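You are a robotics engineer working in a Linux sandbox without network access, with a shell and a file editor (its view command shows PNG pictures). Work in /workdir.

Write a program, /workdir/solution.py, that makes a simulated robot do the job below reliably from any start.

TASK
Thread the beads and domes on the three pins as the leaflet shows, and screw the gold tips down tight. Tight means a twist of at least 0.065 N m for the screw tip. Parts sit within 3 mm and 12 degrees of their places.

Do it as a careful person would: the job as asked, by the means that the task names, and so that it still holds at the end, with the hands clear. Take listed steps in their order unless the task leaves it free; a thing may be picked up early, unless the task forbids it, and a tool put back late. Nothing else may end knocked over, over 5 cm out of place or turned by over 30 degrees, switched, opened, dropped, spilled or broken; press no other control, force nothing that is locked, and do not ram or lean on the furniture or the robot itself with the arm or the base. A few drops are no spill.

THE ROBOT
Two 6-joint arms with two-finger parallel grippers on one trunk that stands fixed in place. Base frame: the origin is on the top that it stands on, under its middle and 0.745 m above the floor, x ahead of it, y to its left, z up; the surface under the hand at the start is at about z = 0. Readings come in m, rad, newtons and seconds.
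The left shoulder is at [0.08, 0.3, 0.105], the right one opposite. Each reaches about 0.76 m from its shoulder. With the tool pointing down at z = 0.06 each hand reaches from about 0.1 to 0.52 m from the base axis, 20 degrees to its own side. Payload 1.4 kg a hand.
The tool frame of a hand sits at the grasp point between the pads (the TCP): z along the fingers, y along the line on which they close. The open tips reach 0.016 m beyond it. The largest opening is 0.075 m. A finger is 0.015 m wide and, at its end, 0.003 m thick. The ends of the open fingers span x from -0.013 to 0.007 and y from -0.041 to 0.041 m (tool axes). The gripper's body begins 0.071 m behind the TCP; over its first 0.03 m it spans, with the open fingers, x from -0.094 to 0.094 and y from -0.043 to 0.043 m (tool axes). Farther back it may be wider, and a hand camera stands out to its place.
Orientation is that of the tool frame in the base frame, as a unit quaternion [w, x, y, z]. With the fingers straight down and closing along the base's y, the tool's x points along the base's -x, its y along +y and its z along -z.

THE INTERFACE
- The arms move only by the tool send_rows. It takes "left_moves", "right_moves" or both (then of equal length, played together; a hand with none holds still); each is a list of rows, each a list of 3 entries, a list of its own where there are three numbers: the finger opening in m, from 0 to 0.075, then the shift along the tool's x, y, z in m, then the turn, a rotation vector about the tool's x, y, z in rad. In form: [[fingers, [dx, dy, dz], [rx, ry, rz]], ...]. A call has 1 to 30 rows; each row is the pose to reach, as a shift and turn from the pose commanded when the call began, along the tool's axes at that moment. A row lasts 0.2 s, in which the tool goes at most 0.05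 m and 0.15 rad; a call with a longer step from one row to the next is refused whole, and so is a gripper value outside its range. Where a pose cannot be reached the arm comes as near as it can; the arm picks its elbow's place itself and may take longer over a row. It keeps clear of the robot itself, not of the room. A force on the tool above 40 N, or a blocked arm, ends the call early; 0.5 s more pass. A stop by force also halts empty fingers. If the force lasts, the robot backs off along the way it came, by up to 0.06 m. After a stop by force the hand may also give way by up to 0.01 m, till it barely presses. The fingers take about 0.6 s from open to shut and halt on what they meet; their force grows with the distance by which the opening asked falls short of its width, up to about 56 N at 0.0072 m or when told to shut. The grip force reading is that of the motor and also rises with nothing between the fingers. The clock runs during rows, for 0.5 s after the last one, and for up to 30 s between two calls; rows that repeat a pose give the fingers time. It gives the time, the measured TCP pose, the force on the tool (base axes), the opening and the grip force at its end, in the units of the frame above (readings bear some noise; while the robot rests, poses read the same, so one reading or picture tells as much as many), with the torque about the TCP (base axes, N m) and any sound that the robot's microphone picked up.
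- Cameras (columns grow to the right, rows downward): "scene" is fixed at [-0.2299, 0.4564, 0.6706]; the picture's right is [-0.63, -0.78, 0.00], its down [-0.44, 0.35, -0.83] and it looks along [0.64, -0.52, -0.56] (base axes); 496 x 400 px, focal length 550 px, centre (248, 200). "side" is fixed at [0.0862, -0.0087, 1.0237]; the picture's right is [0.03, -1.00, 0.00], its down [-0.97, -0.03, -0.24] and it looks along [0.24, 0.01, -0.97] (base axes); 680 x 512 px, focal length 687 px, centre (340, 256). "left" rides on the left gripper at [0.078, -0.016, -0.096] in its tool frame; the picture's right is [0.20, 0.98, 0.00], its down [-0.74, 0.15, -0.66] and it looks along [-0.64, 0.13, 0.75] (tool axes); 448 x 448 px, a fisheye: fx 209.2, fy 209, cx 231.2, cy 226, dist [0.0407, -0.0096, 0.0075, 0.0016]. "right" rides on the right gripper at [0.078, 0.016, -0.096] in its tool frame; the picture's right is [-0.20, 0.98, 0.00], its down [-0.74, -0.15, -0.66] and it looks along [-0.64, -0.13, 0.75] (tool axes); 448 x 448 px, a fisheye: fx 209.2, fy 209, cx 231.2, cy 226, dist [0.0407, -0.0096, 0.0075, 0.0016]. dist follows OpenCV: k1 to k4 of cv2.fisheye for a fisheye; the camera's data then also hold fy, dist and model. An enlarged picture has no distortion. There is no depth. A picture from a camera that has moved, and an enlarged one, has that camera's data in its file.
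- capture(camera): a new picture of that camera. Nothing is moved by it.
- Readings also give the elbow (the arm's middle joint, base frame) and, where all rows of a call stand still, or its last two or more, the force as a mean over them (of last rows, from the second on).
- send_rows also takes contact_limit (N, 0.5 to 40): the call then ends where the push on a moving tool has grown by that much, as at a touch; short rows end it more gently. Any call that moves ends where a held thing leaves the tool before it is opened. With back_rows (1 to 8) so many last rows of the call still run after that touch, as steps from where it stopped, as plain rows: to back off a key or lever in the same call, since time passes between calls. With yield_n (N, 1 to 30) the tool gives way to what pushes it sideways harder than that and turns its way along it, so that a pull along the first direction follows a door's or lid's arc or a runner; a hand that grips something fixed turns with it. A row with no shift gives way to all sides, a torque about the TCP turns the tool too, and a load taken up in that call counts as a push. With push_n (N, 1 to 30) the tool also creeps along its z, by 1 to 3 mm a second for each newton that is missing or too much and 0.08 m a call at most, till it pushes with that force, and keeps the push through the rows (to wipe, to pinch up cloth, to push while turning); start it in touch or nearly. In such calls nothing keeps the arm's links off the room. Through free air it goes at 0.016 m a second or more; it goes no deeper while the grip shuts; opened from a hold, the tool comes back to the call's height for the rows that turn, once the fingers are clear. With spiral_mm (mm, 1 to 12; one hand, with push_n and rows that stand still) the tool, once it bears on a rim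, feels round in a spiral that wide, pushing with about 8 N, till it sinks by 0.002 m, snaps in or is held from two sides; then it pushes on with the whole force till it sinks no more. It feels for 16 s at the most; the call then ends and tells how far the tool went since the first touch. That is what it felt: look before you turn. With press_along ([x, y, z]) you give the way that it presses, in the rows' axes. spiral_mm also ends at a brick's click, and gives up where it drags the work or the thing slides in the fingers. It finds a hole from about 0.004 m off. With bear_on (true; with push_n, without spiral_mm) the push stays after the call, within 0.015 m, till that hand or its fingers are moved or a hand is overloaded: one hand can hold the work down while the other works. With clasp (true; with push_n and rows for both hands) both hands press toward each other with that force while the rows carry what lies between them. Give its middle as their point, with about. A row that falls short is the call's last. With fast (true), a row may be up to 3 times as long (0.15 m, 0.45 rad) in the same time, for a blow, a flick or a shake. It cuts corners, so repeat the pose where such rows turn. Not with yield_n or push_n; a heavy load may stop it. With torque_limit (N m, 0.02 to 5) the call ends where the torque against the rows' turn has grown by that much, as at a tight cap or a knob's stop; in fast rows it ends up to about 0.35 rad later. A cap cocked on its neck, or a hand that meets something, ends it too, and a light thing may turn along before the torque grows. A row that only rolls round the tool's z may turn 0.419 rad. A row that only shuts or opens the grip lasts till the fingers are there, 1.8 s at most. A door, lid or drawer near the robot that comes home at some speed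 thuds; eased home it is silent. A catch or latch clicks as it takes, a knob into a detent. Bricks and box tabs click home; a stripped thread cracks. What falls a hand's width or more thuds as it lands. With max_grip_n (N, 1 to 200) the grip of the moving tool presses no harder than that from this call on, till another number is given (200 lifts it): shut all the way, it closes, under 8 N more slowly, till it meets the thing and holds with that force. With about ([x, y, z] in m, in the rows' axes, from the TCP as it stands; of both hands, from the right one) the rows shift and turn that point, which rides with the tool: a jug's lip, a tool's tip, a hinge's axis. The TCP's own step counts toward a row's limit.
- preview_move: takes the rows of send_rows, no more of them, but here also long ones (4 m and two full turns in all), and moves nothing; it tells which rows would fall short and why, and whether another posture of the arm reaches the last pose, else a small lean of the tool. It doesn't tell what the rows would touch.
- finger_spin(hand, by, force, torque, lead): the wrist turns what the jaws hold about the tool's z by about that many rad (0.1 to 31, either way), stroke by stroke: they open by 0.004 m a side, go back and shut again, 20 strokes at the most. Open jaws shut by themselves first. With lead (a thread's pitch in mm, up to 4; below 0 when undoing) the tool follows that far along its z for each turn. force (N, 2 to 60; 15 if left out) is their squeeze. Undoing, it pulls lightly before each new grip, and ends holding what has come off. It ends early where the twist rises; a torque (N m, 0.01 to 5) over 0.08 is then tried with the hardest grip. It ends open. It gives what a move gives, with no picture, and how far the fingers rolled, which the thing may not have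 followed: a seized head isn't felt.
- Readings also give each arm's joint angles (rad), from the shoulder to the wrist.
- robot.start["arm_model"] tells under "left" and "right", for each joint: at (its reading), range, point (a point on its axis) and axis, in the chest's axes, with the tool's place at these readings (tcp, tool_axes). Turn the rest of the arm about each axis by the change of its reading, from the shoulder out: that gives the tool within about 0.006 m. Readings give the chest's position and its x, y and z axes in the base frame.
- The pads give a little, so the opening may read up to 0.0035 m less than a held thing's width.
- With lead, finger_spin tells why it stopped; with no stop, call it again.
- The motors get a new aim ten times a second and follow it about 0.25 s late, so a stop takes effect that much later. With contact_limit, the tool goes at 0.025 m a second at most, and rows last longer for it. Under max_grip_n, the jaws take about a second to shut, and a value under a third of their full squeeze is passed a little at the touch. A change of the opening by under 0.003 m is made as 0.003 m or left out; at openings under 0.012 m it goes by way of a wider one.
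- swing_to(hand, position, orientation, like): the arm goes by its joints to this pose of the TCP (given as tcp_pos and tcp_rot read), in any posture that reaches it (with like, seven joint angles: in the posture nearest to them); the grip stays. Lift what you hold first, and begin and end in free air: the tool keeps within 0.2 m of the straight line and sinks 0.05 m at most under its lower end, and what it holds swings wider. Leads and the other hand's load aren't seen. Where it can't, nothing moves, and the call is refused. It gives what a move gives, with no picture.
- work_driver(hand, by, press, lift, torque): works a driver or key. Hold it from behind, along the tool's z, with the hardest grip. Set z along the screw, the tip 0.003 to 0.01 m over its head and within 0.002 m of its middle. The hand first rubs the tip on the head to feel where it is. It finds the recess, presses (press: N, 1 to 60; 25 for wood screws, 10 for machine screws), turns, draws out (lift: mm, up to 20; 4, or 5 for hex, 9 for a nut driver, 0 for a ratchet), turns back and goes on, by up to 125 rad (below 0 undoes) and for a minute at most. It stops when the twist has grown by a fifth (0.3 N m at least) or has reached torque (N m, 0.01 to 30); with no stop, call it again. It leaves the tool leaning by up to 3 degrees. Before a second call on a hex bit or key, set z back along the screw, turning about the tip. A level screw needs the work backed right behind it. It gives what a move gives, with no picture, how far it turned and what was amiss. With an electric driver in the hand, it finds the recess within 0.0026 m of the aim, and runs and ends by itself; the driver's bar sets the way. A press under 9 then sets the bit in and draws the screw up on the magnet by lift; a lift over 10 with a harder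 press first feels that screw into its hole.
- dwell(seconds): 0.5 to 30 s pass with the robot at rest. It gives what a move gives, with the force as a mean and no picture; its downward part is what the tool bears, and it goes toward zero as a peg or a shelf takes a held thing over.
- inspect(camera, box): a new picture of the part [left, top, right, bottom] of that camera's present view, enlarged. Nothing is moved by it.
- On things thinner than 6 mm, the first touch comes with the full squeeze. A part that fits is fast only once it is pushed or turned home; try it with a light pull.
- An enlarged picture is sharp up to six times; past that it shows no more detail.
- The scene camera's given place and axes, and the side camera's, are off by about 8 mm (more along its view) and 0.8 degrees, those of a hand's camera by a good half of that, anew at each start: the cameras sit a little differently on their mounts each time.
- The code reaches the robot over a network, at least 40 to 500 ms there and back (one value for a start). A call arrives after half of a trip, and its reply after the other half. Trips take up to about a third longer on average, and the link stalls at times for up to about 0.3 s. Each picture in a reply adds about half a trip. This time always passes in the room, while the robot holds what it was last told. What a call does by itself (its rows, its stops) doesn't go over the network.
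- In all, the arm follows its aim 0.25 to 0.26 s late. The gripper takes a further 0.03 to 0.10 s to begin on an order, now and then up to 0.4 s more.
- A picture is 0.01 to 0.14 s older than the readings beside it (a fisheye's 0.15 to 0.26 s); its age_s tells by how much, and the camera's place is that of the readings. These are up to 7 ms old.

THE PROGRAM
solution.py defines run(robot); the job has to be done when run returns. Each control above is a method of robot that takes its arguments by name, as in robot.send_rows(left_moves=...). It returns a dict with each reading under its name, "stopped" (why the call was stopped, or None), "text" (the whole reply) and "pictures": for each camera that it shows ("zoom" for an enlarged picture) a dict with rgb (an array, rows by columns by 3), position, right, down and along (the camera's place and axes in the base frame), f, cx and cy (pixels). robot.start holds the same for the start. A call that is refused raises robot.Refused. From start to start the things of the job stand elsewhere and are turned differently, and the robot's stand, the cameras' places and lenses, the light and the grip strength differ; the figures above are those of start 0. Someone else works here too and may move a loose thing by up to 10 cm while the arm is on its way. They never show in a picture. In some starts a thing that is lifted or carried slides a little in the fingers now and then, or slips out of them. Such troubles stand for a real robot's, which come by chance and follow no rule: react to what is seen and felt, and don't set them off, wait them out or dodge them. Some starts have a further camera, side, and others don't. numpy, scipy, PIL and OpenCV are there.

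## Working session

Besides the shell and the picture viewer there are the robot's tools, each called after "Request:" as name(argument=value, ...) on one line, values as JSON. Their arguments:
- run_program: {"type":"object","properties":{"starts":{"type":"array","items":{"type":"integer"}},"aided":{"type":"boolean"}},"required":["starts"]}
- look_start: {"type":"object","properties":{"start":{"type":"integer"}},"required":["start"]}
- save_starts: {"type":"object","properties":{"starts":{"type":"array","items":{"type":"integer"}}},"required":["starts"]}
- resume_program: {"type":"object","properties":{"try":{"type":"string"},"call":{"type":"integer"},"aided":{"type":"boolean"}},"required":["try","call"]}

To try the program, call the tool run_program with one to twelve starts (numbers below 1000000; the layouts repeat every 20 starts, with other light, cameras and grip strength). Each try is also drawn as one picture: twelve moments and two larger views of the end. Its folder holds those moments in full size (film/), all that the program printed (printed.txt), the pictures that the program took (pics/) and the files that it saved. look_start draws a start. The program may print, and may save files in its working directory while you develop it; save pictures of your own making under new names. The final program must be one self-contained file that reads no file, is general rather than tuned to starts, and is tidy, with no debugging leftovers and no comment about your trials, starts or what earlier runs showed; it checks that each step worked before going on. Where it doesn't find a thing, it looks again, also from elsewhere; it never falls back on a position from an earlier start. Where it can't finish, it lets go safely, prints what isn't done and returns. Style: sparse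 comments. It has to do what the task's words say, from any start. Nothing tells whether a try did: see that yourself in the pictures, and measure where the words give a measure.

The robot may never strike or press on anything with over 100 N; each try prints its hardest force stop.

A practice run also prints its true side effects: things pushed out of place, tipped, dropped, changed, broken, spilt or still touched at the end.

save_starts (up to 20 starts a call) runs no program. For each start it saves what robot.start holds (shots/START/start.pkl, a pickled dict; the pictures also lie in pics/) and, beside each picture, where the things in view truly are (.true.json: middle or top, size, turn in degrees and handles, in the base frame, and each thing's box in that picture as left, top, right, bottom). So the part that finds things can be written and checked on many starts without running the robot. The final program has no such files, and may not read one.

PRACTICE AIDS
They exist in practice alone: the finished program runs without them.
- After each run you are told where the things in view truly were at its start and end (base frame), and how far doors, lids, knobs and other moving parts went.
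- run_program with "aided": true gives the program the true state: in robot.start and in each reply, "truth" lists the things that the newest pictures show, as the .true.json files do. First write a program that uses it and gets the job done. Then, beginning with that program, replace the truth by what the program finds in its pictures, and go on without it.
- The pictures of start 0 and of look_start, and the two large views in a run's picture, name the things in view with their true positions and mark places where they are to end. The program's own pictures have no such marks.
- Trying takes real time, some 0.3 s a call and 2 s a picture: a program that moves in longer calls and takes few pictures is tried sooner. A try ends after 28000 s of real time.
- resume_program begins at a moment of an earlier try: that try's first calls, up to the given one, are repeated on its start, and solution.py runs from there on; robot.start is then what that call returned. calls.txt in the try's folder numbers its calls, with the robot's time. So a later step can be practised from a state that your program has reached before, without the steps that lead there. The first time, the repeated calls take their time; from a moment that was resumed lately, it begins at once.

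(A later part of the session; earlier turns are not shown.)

```bash
cd /workdir && cat src/a_geo.py src/b_vis.py src/c_find.py
```

```text
import cv2
import numpy as np
from scipy.optimize import least_squares
from scipy.spatial.transform import Rotation as Rot

MM = 1e-3
UP = np.array([0.0, 0.0, 1.0])

# ---------------------------------------------------------------- the kit
# Kit frame: origin on the table under the middle pin, x away from the robot, y along the bar.
FELT, POST_TOP, BAR_TOP = 10 * MM, 19 * MM, 46 * MM
TRAY = np.array([[-99.75, -269.75], [149.75, -269.75], [149.75, 269.75], [-99.75, 269.75]]) * MM
TRAY_RIM, TRAY_TOP = 6.75 * MM, 9.4 * MM
STAND = np.array([21.9, 69.9, 45]) * MM
PIN_R = 1.5 * MM
PINS = {'left': np.array([0, 45, 94.4]) * MM, 'right': np.array([0, -45, 94.4]) * MM,
        'middle': np.array([0, 0, 136]) * MM}
GEMS = [np.array([0, s * y, 46]) * MM for s in (-1, 1) for y in (12, 19, 26, 33)]
POSTS = [(kind, np.array([x * MM, y * MM, POST_TOP])) for kind, x, y in (
    ('spacer', -50, 115), ('spacer', -50, 160), ('spacer', -50, 205), ('spacer', -50, -115),
    ('red', 10, 115), ('red', 10, 160), ('red', 10, -115), ('yellow', 10, -160), ('pearl', 10, -205),
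    ('green', 80, 125), ('green', 80, -125), ('pink', 80, 190),
    ('tip', 80, -185), ('tip', 80, -230), ('tip', -50, -205))]


def ball(r, h):
    a = np.arcsin(h / 2 / r) * np.linspace(-1, 1, 19)
    return np.c_[r * np.cos(a), r * np.sin(a) + h / 2]


def bowl(r, half, middle, h):
    a = np.linspace(np.arcsin(middle / half), 0, 11)
    return np.r_[np.c_[r * np.cos(a), middle - half * np.sin(a)], [[r, h]]]


# Outlines as (radius, height over the part's foot), and the heights between which stones stand out of them.
SHAPES = {k: np.array(v, float) * MM for k, v in dict(
    spacer=[(2.7, 0), (6.55, 1), (6.55, 7), (2.7, 8)], red=ball(9.5, 17.4), yellow=ball(9.5, 17.4),
    pearl=ball(7.5, 13.4), green=bowl(13, 11.1, 10, 16), pink=bowl(17, 14.35, 12.6, 19),
    tip=[(5, 0), (6.45, 1.1), (6.72, 11), (5.85, 14.6), (4.15, 18.2), (2.6, 20.4), (1, 22)]).items()}
STONES = {k: np.array(v) * MM for k, v in dict(spacer=(2, 6), red=(7.2, 10.2), yellow=(7.2, 10.2), pearl=(0, 0),
                                               green=(9.5, 15.7), pink=(12, 18.7), tip=(0, 0)).items()}
RADIUS = {kind: outline[:, 0].max() for kind, outline in SHAPES.items()}
HEIGHT = {kind: outline[:, 1].max() for kind, outline in SHAPES.items()}
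HOLE_R, HOLE_BEVEL = 2.0 * MM, 0.6 * MM

# One finger in the tool frame, with y counted from its pad.
FINGERTIP = np.array([(x, y - 0.15, z) for xs, y, z in (
    ((-5.7, 5.7), 0, 16), ((-5.7, 5.7), 3, 16.9), ((-27.5, 5.5), 0.53, -8), ((-27.5, 5.5), 7.6, -8)) for x in xs]) * MM
FINGER = np.r_[FINGERTIP, np.array([(x, y, -45) for y in (0.5, 19) for x in (-62, 10.5)]) * MM]


# ---------------------------------------------------------------- geometry
def unit(v):
    return v / np.linalg.norm(v, axis=-1, keepdims=True)


def rot(w):
    return cv2.Rodrigues(np.asarray(w, float))[0]


def rotvec(R):
    return Rot.from_matrix(R).as_rotvec()


def pose(R=np.eye(3), t=(0, 0, 0)):
    T = np.eye(4)
    T[:3, :3], T[:3, 3] = R, t
    return T


def inv(T):
    return pose(T[:3, :3].T, -T[:3, :3].T @ T[:3, 3])


def apply(T, P):
    return np.asarray(P) @ T[:3, :3].T + T[:3, 3]


def rings(outline, n=48):
    a = np.linspace(0, 2 * np.pi, n, endpoint=False)
    return np.array([np.c_[r * np.cos(a), r * np.sin(a), np.full(n, z)] for r, z in outline]).reshape(-1, 3)


# ---------------------------------------------------------------- pictures
class View:
    """One picture: its lens, the camera pose as read, and colour layers."""

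    def __init__(self, pic):
        self.f, self.c = pic['f'], np.array([pic['cx'], pic['cy']]) - 0.5
        self.fy = pic.get('fy', self.f)
        self.dist = pic.get('dist') if pic.get('model') == 'fisheye' else None
        axes = np.array([pic['right'], pic['down'], pic['along']], float).T
        self.read = pose(Rot.from_matrix(axes).as_matrix(), pic['position'])
        self.rgb = np.asarray(pic['rgb'], np.float32)
        self.size = np.array(self.rgb.shape[1::-1])

    def project(self, P):
        P = np.asarray(P, float)
        r = np.hypot(P[..., 0], P[..., 1]) + 1e-12
        if self.dist is None:
            k = 1 / np.maximum(P[..., 2], 1e-4)
        else:
            k = self._bend(np.arctan2(r, P[..., 2])) / r
        return self.c + P[..., :2] * k[..., None] * [self.f, self.fy]

    def _bend(self, a):
        k, a2 = self.dist, np.minimum(a * a, 2.0)
        return a * (1 + a2 * (k[0] + a2 * (k[1] + a2 * (k[2] + a2 * k[3]))))

    def ray(self, uv):
        m = (np.asarray(uv, float) - self.c) / [self.f, self.fy]
        r = np.linalg.norm(m, axis=-1, keepdims=True) + 1e-12
        if self.dist is None:
            return unit(np.concatenate([m, np.ones_like(r)], -1))
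        a = np.linspace(0, 1.8, 400)
        a = np.interp(r, self._bend(a), a)
        return np.concatenate([m / r * np.sin(a), np.cos(a)], -1)

    def shows(self, uv, margin=3):
        ok = np.all((uv > margin) & (uv < self.size - 1 - margin), axis=-1)
        if self.dist is not None:
            ok &= np.linalg.norm(uv - self.c, axis=-1) < 1.1 * self.f - margin
        return ok

    def colours(self, uv):
        m = np.asarray(uv, np.float32).reshape(-1, uv.shape[-2], 2)
        out = cv2.remap(self.rgb, m, None, cv2.INTER_LINEAR, borderMode=cv2.BORDER_REPLICATE)
        return out.reshape(uv.shape[:-1] + (3,))


def chroma(rgb):
    v = np.log(rgb + 12)
    return np.stack([v[..., 0] - v[..., 1], v[..., 1] - v[..., 2]], -1)


def vivid(rgb, grey):
    """How far a colour lies from that of the felt, whatever the shade."""
    return np.linalg.norm(chroma(rgb) - grey, axis=-1)


class Edges:
    """Points on a model's edges, with their outward normals in the picture."""

    def __init__(self, view, T):
        self.view, self.T, self.items = view, T, []

    def line(self, a, b, inside, gap, name):
        a, b = np.array(a, float), np.array(b, float)
        s = np.linspace(0.02, 0.98, 200)[:, None]
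        P = a + s * (b - a)
        uv = self.view.project(apply(self.T, P))
        run = np.cumsum(np.r_[0, np.linalg.norm(np.diff(uv, axis=0), axis=1)] * self.view.shows(uv))
        P = P[np.unique(np.floor(run / gap), return_index=True)[1][1:]]
        uv, ahead, within = (self.view.project(apply(self.T, P + 1e-4 * d)) for d in (0, unit(b - a), np.array(inside)))
        n = unit((ahead - uv)[:, ::-1] * [1, -1])
        self.items.append((P, n * -np.sign(np.sum(n * (within - uv), 1))[:, None], name))

    def hull(self, cloud, gap, name, keep=None):
        """The silhouette of a convex cloud of points."""
        Q = apply(self.T, cloud)
        uv = self.view.project(Q)
        if Q[:, 2].min() < 0.02 or not self.view.shows(uv).any():
            return
        i = cv2.convexHull(uv.astype(np.float32), returnPoints=False)[:, 0]
        j = np.roll(i, -1)
        side = np.linalg.norm(uv[j] - uv[i], axis=1) + 1e-9
        run = np.r_[0, np.cumsum(side)]
        at = np.linspace(0, run[-1], max(8, int(run[-1] / gap)), endpoint=False)
        k = np.searchsorted(run, at, 'right') - 1
        P = cloud[i[k]] + ((at - run[k]) / side[k])[:, None] * (cloud[j[k]] - cloud[i[k]])
        n = ((uv[j] - uv[i]) / side[:, None])[k][:, ::-1] * [1, -1]
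        n *= np.sign(np.sum(n * (uv[i[k]] - uv[i].mean(0)), 1))[:, None]
        ok = np.ones(len(P), bool) if keep is None else keep(P)
        self.items.append((P[ok], n[ok], name))

    def arrays(self):
        if not self.items:
            return np.zeros((0, 3)), np.zeros((0, 2)), np.zeros(0, str)
        return (np.concatenate([P for P, _, _ in self.items]), np.concatenate([n for _, n, _ in self.items]),
                np.array([name for P, _, name in self.items for _ in P], str))


def hidden(eye, P, solids):
    """Which points lie behind the stand or behind upright round things (foot, radius, height)."""
    d = eye - P
    lo, hi = np.array([-STAND[0], -STAND[1], 0]) + 0.4 * MM, STAND - 0.4 * MM
    a, b = (lo - P) / (d + 1e-12), (hi - P) / (d + 1e-12)
    out = np.maximum(np.minimum(a, b).max(1), 0) < np.minimum(np.maximum(a, b).min(1), 1)
    flat = np.sum(d[:, :2] ** 2, 1) + 1e-12
    for foot, r, h in solids:
        q = foot - P
        t = np.sum(q[:, :2] * d[:, :2], 1) / flat
        miss = np.sum((q[:, :2] - t[:, None] * d[:, :2]) ** 2, 1)
        half = np.sqrt(np.maximum((r + MM) ** 2 - miss, 0) / flat)
        z = P[:, 2, None] + d[:, 2, None] * np.c_[t - half, t + half] - foot[2]
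        own = (np.hypot(q[:, 0], q[:, 1]) < r + MM) & (np.abs(q[:, 2] + h / 2) < h / 2 + MM)
        out |= (half > 0) & (t > 0) & (t < 1) & (z.max(1) > -MM) & (z.min(1) < h + MM) & ~own
    return out


CLOUDS = {kind: rings(outline) for kind, outline in SHAPES.items()}
PIN_END = rings([(PIN_R, -3 * MM), (PIN_R, -MM), (0.8 * MM, 0)], 16)
GEM_CLOUD = rings([(2.2 * MM, 0), (1.2 * MM, 1.0 * MM)], 12)
POST_CLOUD = rings([(4.5 * MM, FELT - POST_TOP), (4.5 * MM, 0)], 24)


def solid(kind, foot):
    return foot, RADIUS[kind], HEIGHT[kind]


def smooth(kind, z):
    return (z <= STONES[kind][0]) | (z >= STONES[kind][1])


def kit_edges(view, T, kit):
    """The edges of tray, stand, pins and parts that show from this place."""
    e, eye, parts = Edges(view, T), inv(T)[:3, 3], kit.parts()
    gap = 3 if view.dist is not None else 5
    inner = TRAY - np.sign(TRAY - TRAY.mean(0)) * TRAY_RIM
    for i in range(4):
        a, b = (np.r_[inner[k], FELT] for k in (i - 1, i))
        out = np.cross(unit(b - a), UP)
        e.line(a, b, out, 2 * gap, 'rim')
        if (eye - a) @ out < 0:
            e.line(np.r_[TRAY[i - 1], TRAY_TOP], np.r_[TRAY[i], TRAY_TOP], -out, 2 * gap, 'tray')
    corner = np.array([[-1, -1], [1, -1], [1, 1], [-1, 1]]) * STAND[:2]
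    outs = [np.cross(unit(np.r_[corner[i] - corner[i - 1], 0]), UP) for i in range(4)]
    faces = [(eye - np.r_[corner[i], 0]) @ outs[i] > 0 for i in range(4)]
    for i in range(4):
        z = FELT if faces[i] else STAND[2]
        e.line(np.r_[corner[i - 1], z], np.r_[corner[i], z], UP if faces[i] else -outs[i], gap,
               'foot' if faces[i] else 'stand')
        if faces[i] != faces[(i + 1) % 4]:
            along = np.r_[corner[i - 1 if faces[i] else (i + 1) % 4] - corner[i], 0]
            e.line(np.r_[corner[i], FELT], np.r_[corner[i], STAND[2]], unit(along), gap, 'corner')
    for pin in PINS:
        top, seat = kit.top(pin), kit.seat(pin)
        side = unit(np.cross(eye - top, UP))
        if top[2] - seat[2] > 3 * MM:
            for s in (side, -side):
                e.line(seat + MM * UP + PIN_R * s, top - MM * UP + PIN_R * s, -s, gap, 'pin')
            e.hull(PIN_END + top, 2, 'pin', lambda P: P[:, 2] > top[2] - 0.9 * MM)
    for gem in GEMS:
        e.hull(GEM_CLOUD + gem + kit.slid, gap, 'gem')
    for _, top in POSTS:
        if not any(foot is top for _, foot in parts):
            e.hull(POST_CLOUD + top, gap, 'post')
    for kind, foot in parts:
        if kind != 'pearl':
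            e.hull(CLOUDS[kind] + foot, gap, kind, lambda P: (P[:, 2] > foot[2] + 3 * MM) & smooth(kind, P[:, 2] - foot[2]))
    P, n, names = e.arrays()
    ok = view.shows(view.project(apply(T, P))) & (apply(T, P)[:, 2] > 0.02)
    ok &= ~hidden(eye, P, [solid(*p) for p in parts])
    return P[ok], n[ok], names[ok]


def strips(view, uv, n, reach):
    """Colours across each edge, from inside to outside, in half-pixel steps."""
    s = np.arange(-reach, reach + 0.25, 0.5)
    line = uv[:, None] + s[:, None] * n[:, None]
    t = (n[:, ::-1] * [1, -1])[:, None]
    return s, sum(view.colours(line + k * t) for k in (-1, 0, 1)) / 3


def step(v, w=3):
    out = np.zeros_like(v)
    out[:, w:-w] = v[:, :-2 * w] - v[:, 2 * w:]
    return out


def contrast(rgb, grey, names):
    """How well each place along the strips looks like the model's edge."""
    v = vivid(rgb, grey)
    gem = names == 'gem'
    v[gem] = chroma(rgb[gem])[..., 0]
    return step(np.sqrt(np.maximum(v, 0) + 0.1))


def crossing(s, rgb, k, w=4):
    """Where the colour is half way between those on both sides of index k."""
    k = np.clip(k, w, len(s) - 1 - w)
    win = rgb[np.arange(len(k))[:, None], k[:, None] + np.arange(-w, w + 1)]
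    d = win[:, 0] - win[:, -1]
    a = np.clip(np.einsum('nkc,nc->nk', win - win[:, -1:], d) / (np.sum(d * d, 1)[:, None] + 1e-6), 0, 1)
    return s[k] + (a.sum(1) - 0.5 - w) * 0.5, np.linalg.norm(d, axis=1)


def jacobian(view, T, P, n, pivot):
    """Change along the normals for a turn about pivot and a shift, both in the model's axes."""
    Q = apply(T, P)
    base = view.project(Q)
    g = np.stack([np.sum((view.project(Q + 1e-5 * T[:3, i]) - base) * n, 1) for i in range(3)], 1) / 1e-5
    return np.c_[np.cross(P - pivot, g), g]


def nudge(T, x, pivot):
    R = rot(x[:3])
    return T @ pose(R, pivot - R @ pivot + x[3:])


def offset(T0, T, pivot):
    D = inv(T0) @ T
    return np.r_[rotvec(D[:3, :3]), apply(D, pivot) - pivot]


def slide(view, T, edges, grey, reach):
    """Turn the camera by up to reach pixels so that the model's edges lie best on the picture's."""
    P, n, names = edges(T)
    if len(P) < 10:
        return T
    pitch = max(1, int(reach / 14))
    v = np.sqrt(vivid(cv2.GaussianBlur(view.rgb, (0, 0), 0.6 * pitch), grey) + 0.1).astype(np.float32)
    uv, g = view.project(apply(T, P)), np.arange(-reach, reach + 1, pitch)
    shifts = np.stack(np.meshgrid(g, g), -1).reshape(-1, 2)
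    inner, outer = (cv2.remap(v, (uv + shifts[:, None] + k * (0.8 + 0.7 * pitch) * n).astype(np.float32), None,
                              cv2.INTER_LINEAR, borderMode=cv2.BORDER_REPLICATE) for k in (-1, 1))
    best = shifts[np.argmax(np.clip(inner - outer, -0.15, 0.15).mean(1))]
    a, b = view.ray(uv), view.ray(uv + best)
    return pose(Rot.align_vectors(b, a)[0].as_matrix()) @ T


class Fit:
    """A model's pose in the camera, fitted to the picture's edges from a first guess.

    sigma is the doubt about its turn and shift; play lets what is above the stand slide along the slot.
    """

    def __init__(self, view, T, edges, grey, pivot, sigma, reaches, prior=None, score=contrast, floor=0.035, play=1e-9):
        prior, sigma = T if prior is None else prior, np.r_[sigma, play]
        self.T, self.slid, self.share, self.count = T, 0.0, 0.0, 0
        for reach in reaches:
            P, n, names = edges(self.T)
            if len(P) < 8:
                return
            loose = P[:, 2] > STAND[2] + 0.5 * MM
            P[loose, 1] += self.slid
            s, rgb = strips(view, view.project(apply(self.T, P)), n, reach + 3)
            c = score(rgb, grey, names)
            peak = np.where((c >= np.roll(c, 1, 1)) & (c > np.roll(c, -1, 1)) & (c > floor), np.minimum(c, 6 * floor) + 0.1 * c, 0)
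            J, x0, x = jacobian(view, self.T, P, n, pivot), np.r_[offset(prior, self.T, pivot), self.slid], np.zeros(7)
            J = np.c_[J, J[:, 4] * loose]
            for width in np.geomspace(reach, max(0.7, reach / 3), 5):
                near = peak * np.exp(-0.5 * ((s - (J @ x)[:, None]) / width) ** 2)
                k = near.argmax(1)
                at, jump = crossing(s, rgb, k)
                seen = (near.max(1) > 0) & (np.abs(at - s[k]) < 1.5)
                for _ in range(2):
                    w = seen * np.minimum(jump / 25, 1) / (1 + ((at - J @ x) / (0.7 * width)) ** 2) ** 2
                    H = J.T @ (J * w[:, None]) + np.diag(1 / np.square(sigma))
                    x = np.linalg.solve(H, J.T @ (w * at) - x0 / np.square(sigma))
            self.T, self.slid = nudge(self.T, x[:6], pivot), self.slid + x[6]
            self.P, self.n, self.names, self.miss = P, n, names, at - J @ x
            self.hit = seen & (np.abs(self.miss) < 1.0)
            self.share, self.count = self.hit.mean(), int(self.hit.sum())


# ---------------------------------------------------------------- finding things
HUES = {'red': (1.05, -0.16), 'pink': (1.04, -0.57), 'green': (-0.75, 0.33), 'yellow': (0.25, 1.15)}


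def fingers(opening, shape=FINGERTIP):
    return [(shape + [0, opening / 2, 0]) * [1, s, 1] for s in (-1, 1)]


def shade(rgb):
    return -np.log(rgb.max(-1) + 12)


def darkness(rgb, grey, names):
    return step(shade(rgb))


def tint(rgb):
    return np.concatenate([chroma(rgb), 0.5 * shade(rgb)[..., None]], -1)


def any_change(rgb, grey, names):
    score = np.linalg.norm(step(tint(rgb)), axis=-1)
    score[names == 'hole'] = 0.5 * step(shade(rgb[names == 'hole']))
    return score


def changes(view, T, edges, shifts, layer, wide):
    """For each shift of a model in the camera's axes, how much a layer of the picture changes across its edges."""
    P, n, _ = edges(T)
    uv, v = view.project(apply(T, P) + shifts[:, None]), layer(cv2.GaussianBlur(view.rgb, (0, 0), 0.5 * wide))
    inner, outer = (cv2.remap(v, (uv + k * wide * n).astype(np.float32), None, cv2.INTER_LINEAR,
                              borderMode=cv2.BORDER_REPLICATE) for k in (-1, 1))
    return inner - outer


def find_fingers(view, T, opening):
    """The tool's pose in its own camera, from the outline of the fingertips."""
    def edges(T):
        e = Edges(view, T)
        for cloud in fingers(opening):
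            e.hull(cloud, 3, 'finger', lambda P: P[:, 2] > cloud[:, 2].min() + MM)
        return e.arrays()

    g = np.arange(-18, 18.1, 1.2) * MM
    shifts = np.stack(np.meshgrid(g, g, g[::2]), -1).reshape(-1, 3)
    best = shifts[np.tanh(2 * changes(view, T, edges, shifts, shade, view.f / 140)).mean(1).argmax()]
    return Fit(view, pose(t=best) @ T, edges, None, inv(T)[:3, 3], [0.004] * 3 + [0.02] * 3, (6, 4, 2, 2), T,
               darkness, 0.08)


def find_held(view, mount, opening, kind, held, reach):
    """A held part's pose in the camera, up to reach from its last pose in the tool."""
    h = HEIGHT[kind]
    bore, lip = rings([(HOLE_R, h - HOLE_BEVEL)]), rings([(HOLE_R + HOLE_BEVEL, h)])

    def edges(T):
        e, eye = Edges(view, T), inv(T)[:3, 3]

        def through(ring):
            return lambda P: np.linalg.norm((P + (eye - P) * (ring[0, 2] - P[:, 2:]) / (eye[2] - P[:, 2:]))[:, :2], axis=1) < ring[0, 0]

        e.hull(CLOUDS[kind], 3, kind, lambda P: smooth(kind, P[:, 2]))
        if kind not in ('tip', 'spacer'):
            e.hull(bore, 2, 'hole', through(lip))
            e.hull(lip, 2, 'hole', through(bore))
        P, n, names = e.arrays()
        sight = apply(inv(mount) @ T, P + np.arange(0, 24 * MM, 2 * MM)[:, None, None] * unit(eye - P))
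        x, y, z = sight.transpose(2, 0, 1)
        ok = ~np.any((np.abs(y) > opening / 2 - 0.7 * MM) & (x < 6.5 * MM) & (z < 17.5 * MM), 0)
        ok &= view.shows(view.project(apply(T, P)))
        return P[ok], n[ok], names[ok]

    T = mount @ held
    g = np.arange(-reach, reach + 0.1 * MM, 0.25 * MM)
    sight, across = unit(T[:3, 3]), mount[:3, 1]
    shifts = (g[:, None, None] * unit(np.cross(sight, across)) + np.arange(-4, 5)[:, None] * 0.25 * MM * across).reshape(-1, 3)
    change = np.linalg.norm(changes(view, T, edges, shifts, tint, max(1.2, view.f / 500)), axis=-1)
    best = shifts[np.tanh(5 * change).mean(1).argmax()]
    give = 0.3 * MM + np.linalg.norm(best)
    return Fit(view, pose(t=best) @ T, edges, None, UP * h / 2, [0.02, 0.05, 1e-4] + [give] * 3, (4, 3, 2), T,
               any_change, 0.03)


def median_grey(view):
    uv = np.stack(np.meshgrid(*(np.arange(0, n, 4) for n in view.size)), -1).reshape(-1, 2)
    return np.median(chroma(view.colours(uv[view.shows(uv)][None])[0]), 0)


def spots(view, grey, kind):
    near = np.linalg.norm(chroma(cv2.GaussianBlur(view.rgb, (0, 0), 0.7)) - grey - HUES[kind], axis=-1) < 0.3
    _, _, stats, centres = cv2.connectedComponentsWithStats(near.astype(np.uint8))
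    return centres[1:][stats[1:, cv2.CC_STAT_AREA] >= 8]


def kit_guesses(view, grey, parts, count=4):
    """Likely poses of the kit in the camera, from the pattern of its coloured parts."""
    marks = []
    for kind, foot in parts:
        uv = spots(view, grey, kind) if kind in HUES else []
        if len(uv):
            middle, rays = foot + UP * HEIGHT[kind] / 2, view.ray(uv)
            d = rays @ view.read[:3, :3].T
            ground = view.read[:3, 3] + d * ((middle[2] - view.read[2, 3]) / np.minimum(d[:, 2], -0.05))[:, None]
            marks.append((middle, rays, ground))
    if len(marks) < 3:
        return
    ranked = []
    for yaw in np.radians(np.arange(-180, 180, 4)):
        R = rot(UP * yaw)
        origins = [ground - R @ middle for middle, _, ground in marks]
        every = np.concatenate(origins)
        gaps = [np.linalg.norm(every[:, None] - o, axis=-1) for o in origins]
        weights = np.array([np.exp(-0.5 * (g.min(1) / 0.03) ** 2) for g in gaps])
        k = weights.sum(0).argmax()
        ranked.append((weights[:, k], pose(R, every[k]), [rays[g[k].argmin()] for g, (_, rays, _) in zip(gaps, marks)]))
    P = np.array([middle for middle, _, _ in marks])
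    for weights, K, rays in sorted(ranked, key=lambda r: -r[0].sum())[:count]:
        T = inv(view.read) @ K
        eye, used = inv(T)[:3, 3], weights > 0.02

        def misses(x):
            return np.r_[(unit(apply(nudge(T, x, eye), P)) - rays)[used].ravel() / 0.008, x / [0.06, 0.06, 0.2, 0.05, 0.05, 0.015]]

        yield nudge(T, least_squares(misses, np.zeros(6), loss='soft_l1').x, eye)
```

```bash
cd /workdir && cat src/d_kin.py src/e_hand.py
```

```text
# ---------------------------------------------------------------- the arms
TURNING = [0, 1, 3, 4, 5, 6]


class Chain:
    """An arm's kinematics from the robot's own arm model."""

    def __init__(self, start, hand):
        m = start['arm_model'][hand]
        chest = pose(np.array(start['chest axes']).T, start['chest position'])
        self.at, self.range = np.array(m['at'])[TURNING], np.array(m['range'])[TURNING]
        self.points = apply(chest, np.array(m['point'])[TURNING])
        self.axes = unit(np.array(m['axis'])[TURNING] @ chest[:3, :3].T)
        self.tool = chest @ pose(Rot.from_matrix(np.array(m['tool_axes']).T).as_matrix(), m['tcp'])

    def forward(self, q):
        """The tool's pose and its Jacobian (shift of the TCP, turn)."""
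        T, axes, points = np.eye(4), [], []
        for a, p, d in zip(self.axes, self.points, q - self.at):
            axes.append(T[:3, :3] @ a)
            points.append(apply(T, p))
            R = rot(a * d)
            T = T @ pose(R, p - R @ p)
        T = T @ self.tool
        return T, np.r_[np.cross(axes, T[:3, 3] - np.array(points)).T, np.array(axes).T]

    def inverse(self, T, q=None):
        q = np.array(self.at if q is None else q, float)
        for _ in range(60):
            now, J = self.forward(q)
            e = np.r_[T[:3, 3] - now[:3, 3], rotvec(T[:3, :3] @ now[:3, :3].T)]
            if np.abs(e).max() < 1e-7:
                break
            d = np.linalg.solve(J.T @ J + 1e-7 * np.eye(6), J.T @ e)
            q += d * min(1, 0.3 / np.abs(d).max())
        return q

    def slack(self, T, q=None):
        """How far the joints stay from their ends at this pose; negative out of reach."""
        q = self.inverse(T, q)
        if np.linalg.norm(self.forward(q)[0] - T) > 1e-3:
            return -1.0
        return min((q - self.range[:, 0]).min(), (self.range[:, 1] - q).min())


class Trouble(Exception):
    """A step did not work."""


class Stopped(Trouble):
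    """The robot ended a move early."""


# Per joint, in rad: friction while sliding, the jolt that frees it, sag under gravity, half the backlash.
DRAG = np.array([8, 18, 15, 13, 11, 9]) * 1e-3
JOLT = np.array([14, 31, 29, 23, 17, 15]) * 1e-3
SAG = np.array([0, -3, -4, 0, 0, 0]) * 1e-3
PLAY = np.array([3.5, 0, 0, 0, 2, 1.2]) * 1e-3
PINCH = np.array([-1, 0, 10.5]) * MM


def tool_pose(point, heading, tilt):
    """The tool with its pinch at point, leaning towards heading."""
    R = rot(UP * heading) @ rot([0, np.pi - tilt, 0])
    return pose(R, point - R @ PINCH)


def between(A, B, pace):
    w, a, b = rotvec(A[:3, :3].T @ B[:3, :3]), apply(A, PINCH), apply(B, PINCH)
    n = int(np.ceil(max(np.linalg.norm(b - a) / pace, np.linalg.norm(w) / 0.125, 1)))
    return [pose(A[:3, :3] @ rot(w * s), a + s * (b - a)) @ pose(t=-PINCH) for s in np.arange(1, n + 1) / n]


class Arm:
    """One soft arm, led past its friction and backlash."""

    def __init__(self, robot, side):
        self.robot, self.side, self.chain = robot, side, Chain(robot.start, side)
        self.q = self.link = self.chain.at
        self.drag, self.sag, self.jolt = DRAG.copy(), SAG.copy(), np.array([JOLT, JOLT])
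        self.note(robot.start)
        self.aim, self.opening = self.read, min(self.width, 0.075)

    def note(self, reply):
        w, x, y, z = reply[f'{self.side}_tcp_rot']
        self.read = pose(Rot.from_quat([x, y, z, w]).as_matrix(), reply[f'{self.side}_tcp_pos'])
        self.angles = list(reply[f'{self.side}_joint angles'])
        self.q = self.chain.inverse(self.read, np.array(self.angles)[TURNING])
        self.link = np.clip(self.link, self.q - PLAY, self.q + PLAY)
        self.width = reply[f'{self.side}_grip_width']
        return reply

    def swing(self, T):
        """An absolute move, after which the commanded pose is known exactly."""
        x, y, z, w = Rot.from_matrix(T[:3, :3]).as_quat().tolist()
        self.note(self.robot.swing_to(hand=self.side, position=T[:3, 3].tolist(), orientation=[w, x, y, z], like=self.angles))
        self.aim = T

    def send(self, poses, then_open=None, **options):
        rows = []
        for T in poses:
            last = rows[-1][1] if rows else self.aim
            D = inv(last) @ T
            fits = np.linalg.norm(D[:3, 3]) < 0.049 and np.linalg.norm(rotvec(D[:3, :3])) < 0.148
            rows += [(self.opening, row) for row in ([T] if fits else between(last, T, 0.04))]
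        if then_open is not None:
            self.opening = then_open
            rows.append((then_open, poses[-1]))
        for i in range(0, len(rows), 30):
            steps = [(opening, inv(self.aim) @ T) for opening, T in rows[i:i + 30]]
            moves = [[float(opening), D[:3, 3].tolist(), rotvec(D[:3, :3]).tolist()] for opening, D in steps]
            reply = self.note(self.robot.send_rows(**{f'{self.side}_moves': moves}, **options))
            self.aim = rows[i:i + 30][-1][1]
            if reply['stopped']:
                self.aim = self.read
                raise Stopped(str(reply['stopped']))

    def drive(self, joints, **options):
        self.send([self.chain.forward(q)[0] for q in joints], **options)

    def follow(self, goals, pace, **options):
        """Straight lines through these joint angles. Plain moves also teach the friction."""
        rows, q, mark, turn, way = [], self.link, self.link, self.link, np.zeros(6)
        for goal in goals:
            for T in between(self.chain.forward(q)[0], self.chain.forward(goal)[0], pace):
                q = self.chain.inverse(T, q)
                moves = np.abs(q - mark) > 1.5e-3
                new = np.where(moves, np.sign(q - mark), way)
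                turn, mark, way = np.where(new != way, mark, turn), np.where(moves, q, mark), new
                rows.append(np.where(way == 0, self.q, q + way * (PLAY + self.drag)) + self.sag)
        self.link = self.link - way
        self.drive(rows + rows[-1:] * 4, **options)
        if not options:
            miss = np.clip(q + way * PLAY - self.q, -0.01, 0.01) * (np.abs(q - turn) > 0.03)
            self.sag = np.clip(self.sag + 0.15 * miss, SAG - 0.6 * DRAG, SAG + 0.6 * DRAG)
            self.drag = np.clip(self.drag + 0.2 * way * miss, 0.3 * DRAG, 2 * DRAG)

    def trim(self, shift, tolerance, tries=7):
        """Shift the pinch a little by jolting shoulder and wrist, while friction holds the other joints."""
        joints, J, start = [1, 3, 4], self.chain.forward(self.q)[1], apply(self.read, PINCH)
        J = (J[:3] + np.cross(J[3:].T, self.read[:3, :3] @ PINCH).T)[:, joints]
        spread, play = np.eye(6)[joints], PLAY[joints]
        motor, link = np.zeros(3), (self.link - self.q)[joints]
        goal = link + np.linalg.solve(J, shift)
        for _ in range(tries):
            way = np.sign(goal - link) * (np.abs(goal - link) * np.linalg.norm(J, axis=0) > [1.5 * MM, tolerance, tolerance])
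            if not way.any():
                return
            need, side = np.abs(way) * (goal + way * play - motor), ((way > 0).astype(int), joints)
            rest = self.q + self.sag + need @ spread
            self.drive([rest + way * self.jolt[side] @ spread] + [rest + 0.4 * way * self.drag[joints] @ spread] * 2)
            moved = np.linalg.solve(J, apply(self.read, PINCH) - start) - motor
            motor += moved
            link = np.clip(link, motor - play, motor + play)
            self.jolt[side] += np.clip(0.7 * way * (0.8 * need - moved), -3e-3, 2e-3)
            self.jolt = np.clip(self.jolt, 0.4 * JOLT, 2 * JOLT)

    def grip(self, opening, force=None):
        self.drive([self.q + self.sag], then_open=opening, **({'max_grip_n': force} if force else {}))


class Kit:
    """Where the kit stands, and what stands where in it."""

    def __init__(self):
        self.T, self.slid = None, np.zeros(3)
        self.waiting = list(POSTS)
        self.stacks = {pin: [] for pin in PINS}

    def top(self, pin):
        return PINS[pin] + self.slid

    def seat(self, pin, count=None):
        return np.r_[self.top(pin)[:2], BAR_TOP + sum(HEIGHT[kind] for kind in self.stacks[pin][:count])]

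    def parts(self):
        return self.waiting + [(kind, self.seat(pin, i)) for pin in PINS for i, kind in enumerate(self.stacks[pin])]

    def beside(self, sign):
        """Where a hand waits, in the base frame."""
        return np.array([0.28, sign * max(0.31, sign * self.T[1, 3] + 0.27), 0.2])

    def remove(self, part):
        self.waiting = [other for other in self.waiting if other is not part]

    def clearance(self, P, spare=None):
        """How far these points stay from everything but what stands on the axis through spare."""
        things = [(*foot[:2], RADIUS[kind], foot[2] + HEIGHT[kind]) for kind, foot in self.parts()]
        things = np.array(things + [(*self.top(pin)[:2], PIN_R, PINS[pin][2]) for pin in PINS])
        if spare is not None:
            things = things[np.linalg.norm(things[:, :2] - spare[:2], axis=1) > 5 * MM]
        things = np.r_[things, [(0, y * MM, 28 * MM, BAR_TOP) for y in range(-50, 51, 25)]]
        beside = np.linalg.norm(P[:, None, :2] - things[:, :2], axis=-1) - things[:, 2]
        return np.hypot(np.maximum(beside, 0), np.maximum(P[:, 2:] - things[:, 3], 0)).min()


BODY = np.array([(x, y, -61) for x in range(-98, 99, 7) for y in range(-49, 50, 7)]) * MM
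CAMERA = np.array([88, 0, -106]) * MM


def hand_cloud(opening):
    s = np.linspace(0, 1, 8)[:, None, None]
    return np.concatenate([BODY] + [(f[:8] + s * (f[4:] - f[:8])).reshape(-1, 3) for f in fingers(opening, FINGER)])


class Hand(Arm):
    """An arm that tells from its camera where it truly is. Poses are in the kit's frame."""

    def __init__(self, robot, side, kit):
        super().__init__(robot, side)
        self.kit, self.errors, self.held, self.sign = kit, [], None, 1 if side == 'left' else -1
        self.lens = View(robot.start['pictures'][side])
        self.grey = median_grey(self.lens)
        self.mount = self.drawn_mount = inv(self.lens.read) @ self.read

    def picture(self, points=None, margin=8):
        """With the arm at rest: the whole view, or that part enlarged which shows these points (camera frame)."""
        for _ in range(4):
            view = self.snap(points, margin)
            if np.linalg.norm((view.read @ self.drawn_mount - self.read)[:3, 3]) < 0.7 * MM:
                break
            self.note(self.robot.dwell(seconds=0.5))
        return view

    def snap(self, points, margin):
        if points is None:
            return View(self.robot.capture(camera=self.side)['pictures'][self.side])
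        uv = self.lens.project(points)
        half = np.clip(np.ptp(uv, axis=0).max() / 2 + margin, 36, 130)
        u, v = np.clip((uv.min(0) + uv.max(0)) / 2, half, self.lens.size - half)
        box = [int(u) - int(half), int(v) - int(half), int(u) + int(half), int(v) + int(half)]
        return View(self.robot.inspect(camera=self.side, box=box)['pictures']['zoom'])

    def calibrate(self):
        view = self.picture(apply(self.mount, np.concatenate(fingers(self.width))), 25)
        fit = find_fingers(view, self.mount, self.width)
        if fit.share > 0.6:
            self.mount = fit.T
        return fit.share > 0.6

    def error(self, q):
        """True less read joint angles, as last seen near this posture."""
        gaps = [np.linalg.norm(q - at) + 0.01 * min(age, 10) for age, (at, _) in enumerate(self.errors)]
        return self.errors[int(np.argmin(gaps))][1] if gaps else np.zeros(6)

    def tool(self):
        return inv(self.kit.T) @ self.chain.forward(self.link + self.error(self.link))[0]

    def pinch(self):
        return apply(self.tool(), PINCH)

    def part(self):
        return self.tool() @ self.held[1]

    def joints(self, T):
        q = self.chain.inverse(self.kit.T @ T)
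        return q - self.error(q - self.error(q))

    def go(self, *goals, pace=0.035, **options):
        self.follow([self.joints(T) for T in goals], pace, **options)

    def shift(self, by, tolerance):
        self.trim(self.read[:3, :3] @ self.tool()[:3, :3].T @ by, tolerance)

    def sink(self, depth):
        """Go down from the shoulder alone: at the height of the pins that is all but a straight line."""
        turn = -depth / self.chain.forward(self.q)[1][2, 1]
        n = int(np.ceil(depth / (3 * MM)))
        self.drive([self.q + self.sag + np.eye(6)[1] * (self.drag[1] + turn * min(k / n, 1)) for k in range(1, n + 6)])

    def fall_line(self, point):
        """Where a point goes for each unit that it sinks."""
        arm = point - apply(inv(self.kit.T), np.r_[self.chain.points[0][:2], self.chain.points[1][2]])
        return np.r_[arm[:2] * arm[2] / (arm[:2] @ arm[:2]), -1]

    def outward(self, point):
        return (point - apply(inv(self.kit.T), self.chain.points[0])) * [1, 1, 0]

    def bearing(self, point):
        return np.arctan2(*self.outward(point)[1::-1])

    def reaches(self, T, margin):
        camera = apply(self.kit.T @ T, CAMERA)[:2]
        clear = min(np.linalg.norm(camera), np.linalg.norm(camera - self.chain.points[0][:2])) > 0.11
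        clear &= self.sign * ((self.kit.T @ T)[1, 3] - self.kit.beside(-self.sign)[1]) > 0.19
        return clear and self.chain.slack(self.kit.T @ T) > margin

    def over(self, T, height):
        """The pose moved to this height, and leaning outward if the wrist needs that."""
        point = np.r_[apply(T, PINCH)[:2], height]
        for lean in np.arange(0, 0.8, 0.05):
            raised = pose(rot(unit(np.cross(self.outward(point), UP)) * lean) @ T[:3, :3], point) @ pose(t=-PINCH)
            if self.chain.slack(self.kit.T @ raised) > 0.1:
                return raised
        raise Trouble(f'the {self.side} arm cannot reach that high')

    def route(self, start, goal):
        """Up, across and down, no higher than what stands in between demands."""
        cloud = hand_cloud(max(self.width, self.opening))
        if self.held:
            cloud = np.r_[cloud, apply(self.held[1], CLOUDS[self.held[0]][::6])]
        lowest = max(apply(start, PINCH)[2], apply(goal, PINCH)[2])
        for height in np.arange(lowest, max(lowest, 0.19) + 0.01, 0.02):
            ends = [pose(t=UP * (height - apply(T, PINCH)[2])) @ T for T in (start, goal)]
            if min(self.kit.clearance(apply(T, cloud)) for T in between(*ends, 0.015)) > 11 * MM:
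                break
        return [self.over(start, height), self.over(goal, height), goal]

    def travel(self, goal):
        self.go(*self.route(self.tool(), goal))

    def rise(self, height, pace=0.012):
        if self.pinch()[2] < height:
            self.go(self.over(self.tool(), height), pace=pace)

    def unscreened(self, view, T, edges):
        """Those edges that neither the fingers nor the held part cover."""
        P, n, names = edges
        screen = np.zeros(view.rgb.shape[:2], np.uint8)
        for cloud in fingers(self.width, FINGER) + ([apply(self.held[1], CLOUDS[self.held[0]])] if self.held else []):
            outline = np.clip(view.project(apply(self.mount, cloud)), -5000, 5000)
            cv2.fillConvexPoly(screen, cv2.convexHull(outline.astype(np.int32)), 1)
        u, v = np.clip(np.rint(view.project(apply(T, P))), 0, view.size - 1).astype(int).T
        ok = cv2.dilate(screen, np.ones((7, 7)))[v, u] == 0
        return P[ok], n[ok], names[ok]

    def fit_kit(self, view, T, doubt):
        def edges(T):
            return self.unscreened(view, T, kit_edges(view, T, self.kit))

        T = slide(view, T, edges, self.grey, int(doubt * view.f))
        return Fit(view, T, edges, self.grey, inv(T)[:3, 3], [doubt] * 3 + [doubt / 5] * 3, (10, 6, 3, 2), play=0.3 * MM)

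    def adopt(self, fit):
        q = self.chain.inverse(self.kit.T @ inv(fit.T) @ self.mount, self.link)
        self.errors.insert(0, (self.link, q - self.link))
        self.kit.slid[1] += fit.slid

    def survey(self):
        """Find the kit anywhere in view."""
        view = self.picture()
        fits = [self.fit_kit(view, T, 0.08) for T in kit_guesses(view, self.grey, self.kit.parts())]
        fit = max(fits, key=lambda f: f.count, default=None)
        if fit is None or fit.share < 0.5 or fit.count < 100:
            return False
        if self.kit.T is None:
            seen = view.read @ fit.T
            R = rot(UP * np.arctan2(seen[1, 0], seen[0, 0]))
            self.kit.T = pose(R, (self.read[:3, 3] - R @ (inv(fit.T) @ self.mount)[:3, 3]) * [1, 1, 0])
        self.adopt(fit)
        return True

    def look(self, points=None, doubt=0.12):
        T = self.mount @ inv(self.tool())
        view = self.picture(None if points is None else apply(T, points))
        fit = self.fit_kit(view, T, doubt)
        if fit.share < 0.45 or fit.count < 60:
            raise Trouble(f'the {self.side} hand has lost sight of the kit')
        self.adopt(fit)
        return view

    def sees(self, view, kind, foot):
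        """How much of an upright part's outline shows at this place in the last view."""
        def edges(T):
            e = Edges(view, T)
            e.hull(CLOUDS[kind] + foot, 2, kind, lambda P: P[:, 2] > foot[2] + 2 * MM)
            return self.unscreened(view, T, e.arrays())

        sigma = [1e-5] * 3 + [0.3 * MM] * 3
        return Fit(view, self.mount @ inv(self.tool()), edges, None, foot, sigma, (2,), score=any_change, floor=0.1).share

    def check_held(self, view=None, reach=6 * MM):
        """See how the part lies between the fingers."""
        kind, held = self.held
        if self.width < RADIUS[kind]:
            raise Trouble(f'the {kind} has slipped out of the {self.side} hand')
        view = view or self.picture(apply(self.mount @ held, CLOUDS[kind]), 14)
        fit = find_held(view, self.mount, self.width, kind, held, reach)
        if fit.share < 0.45:
            raise Trouble(f'the {kind} is not seen in the {self.side} hand')
        self.held = kind, inv(self.mount) @ fit.T

    def holding(self, foot, heading):
        """The tool's pose that has the held part upright on foot."""
        axis = self.held[1][:3, 2]
        side = unit(np.cross(axis, [-1, 0, 0]))
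        R = rot(UP * heading) @ np.array([np.cross(side, axis), side, axis])
        return pose(R, foot - R @ self.held[1][:3, 3])
```

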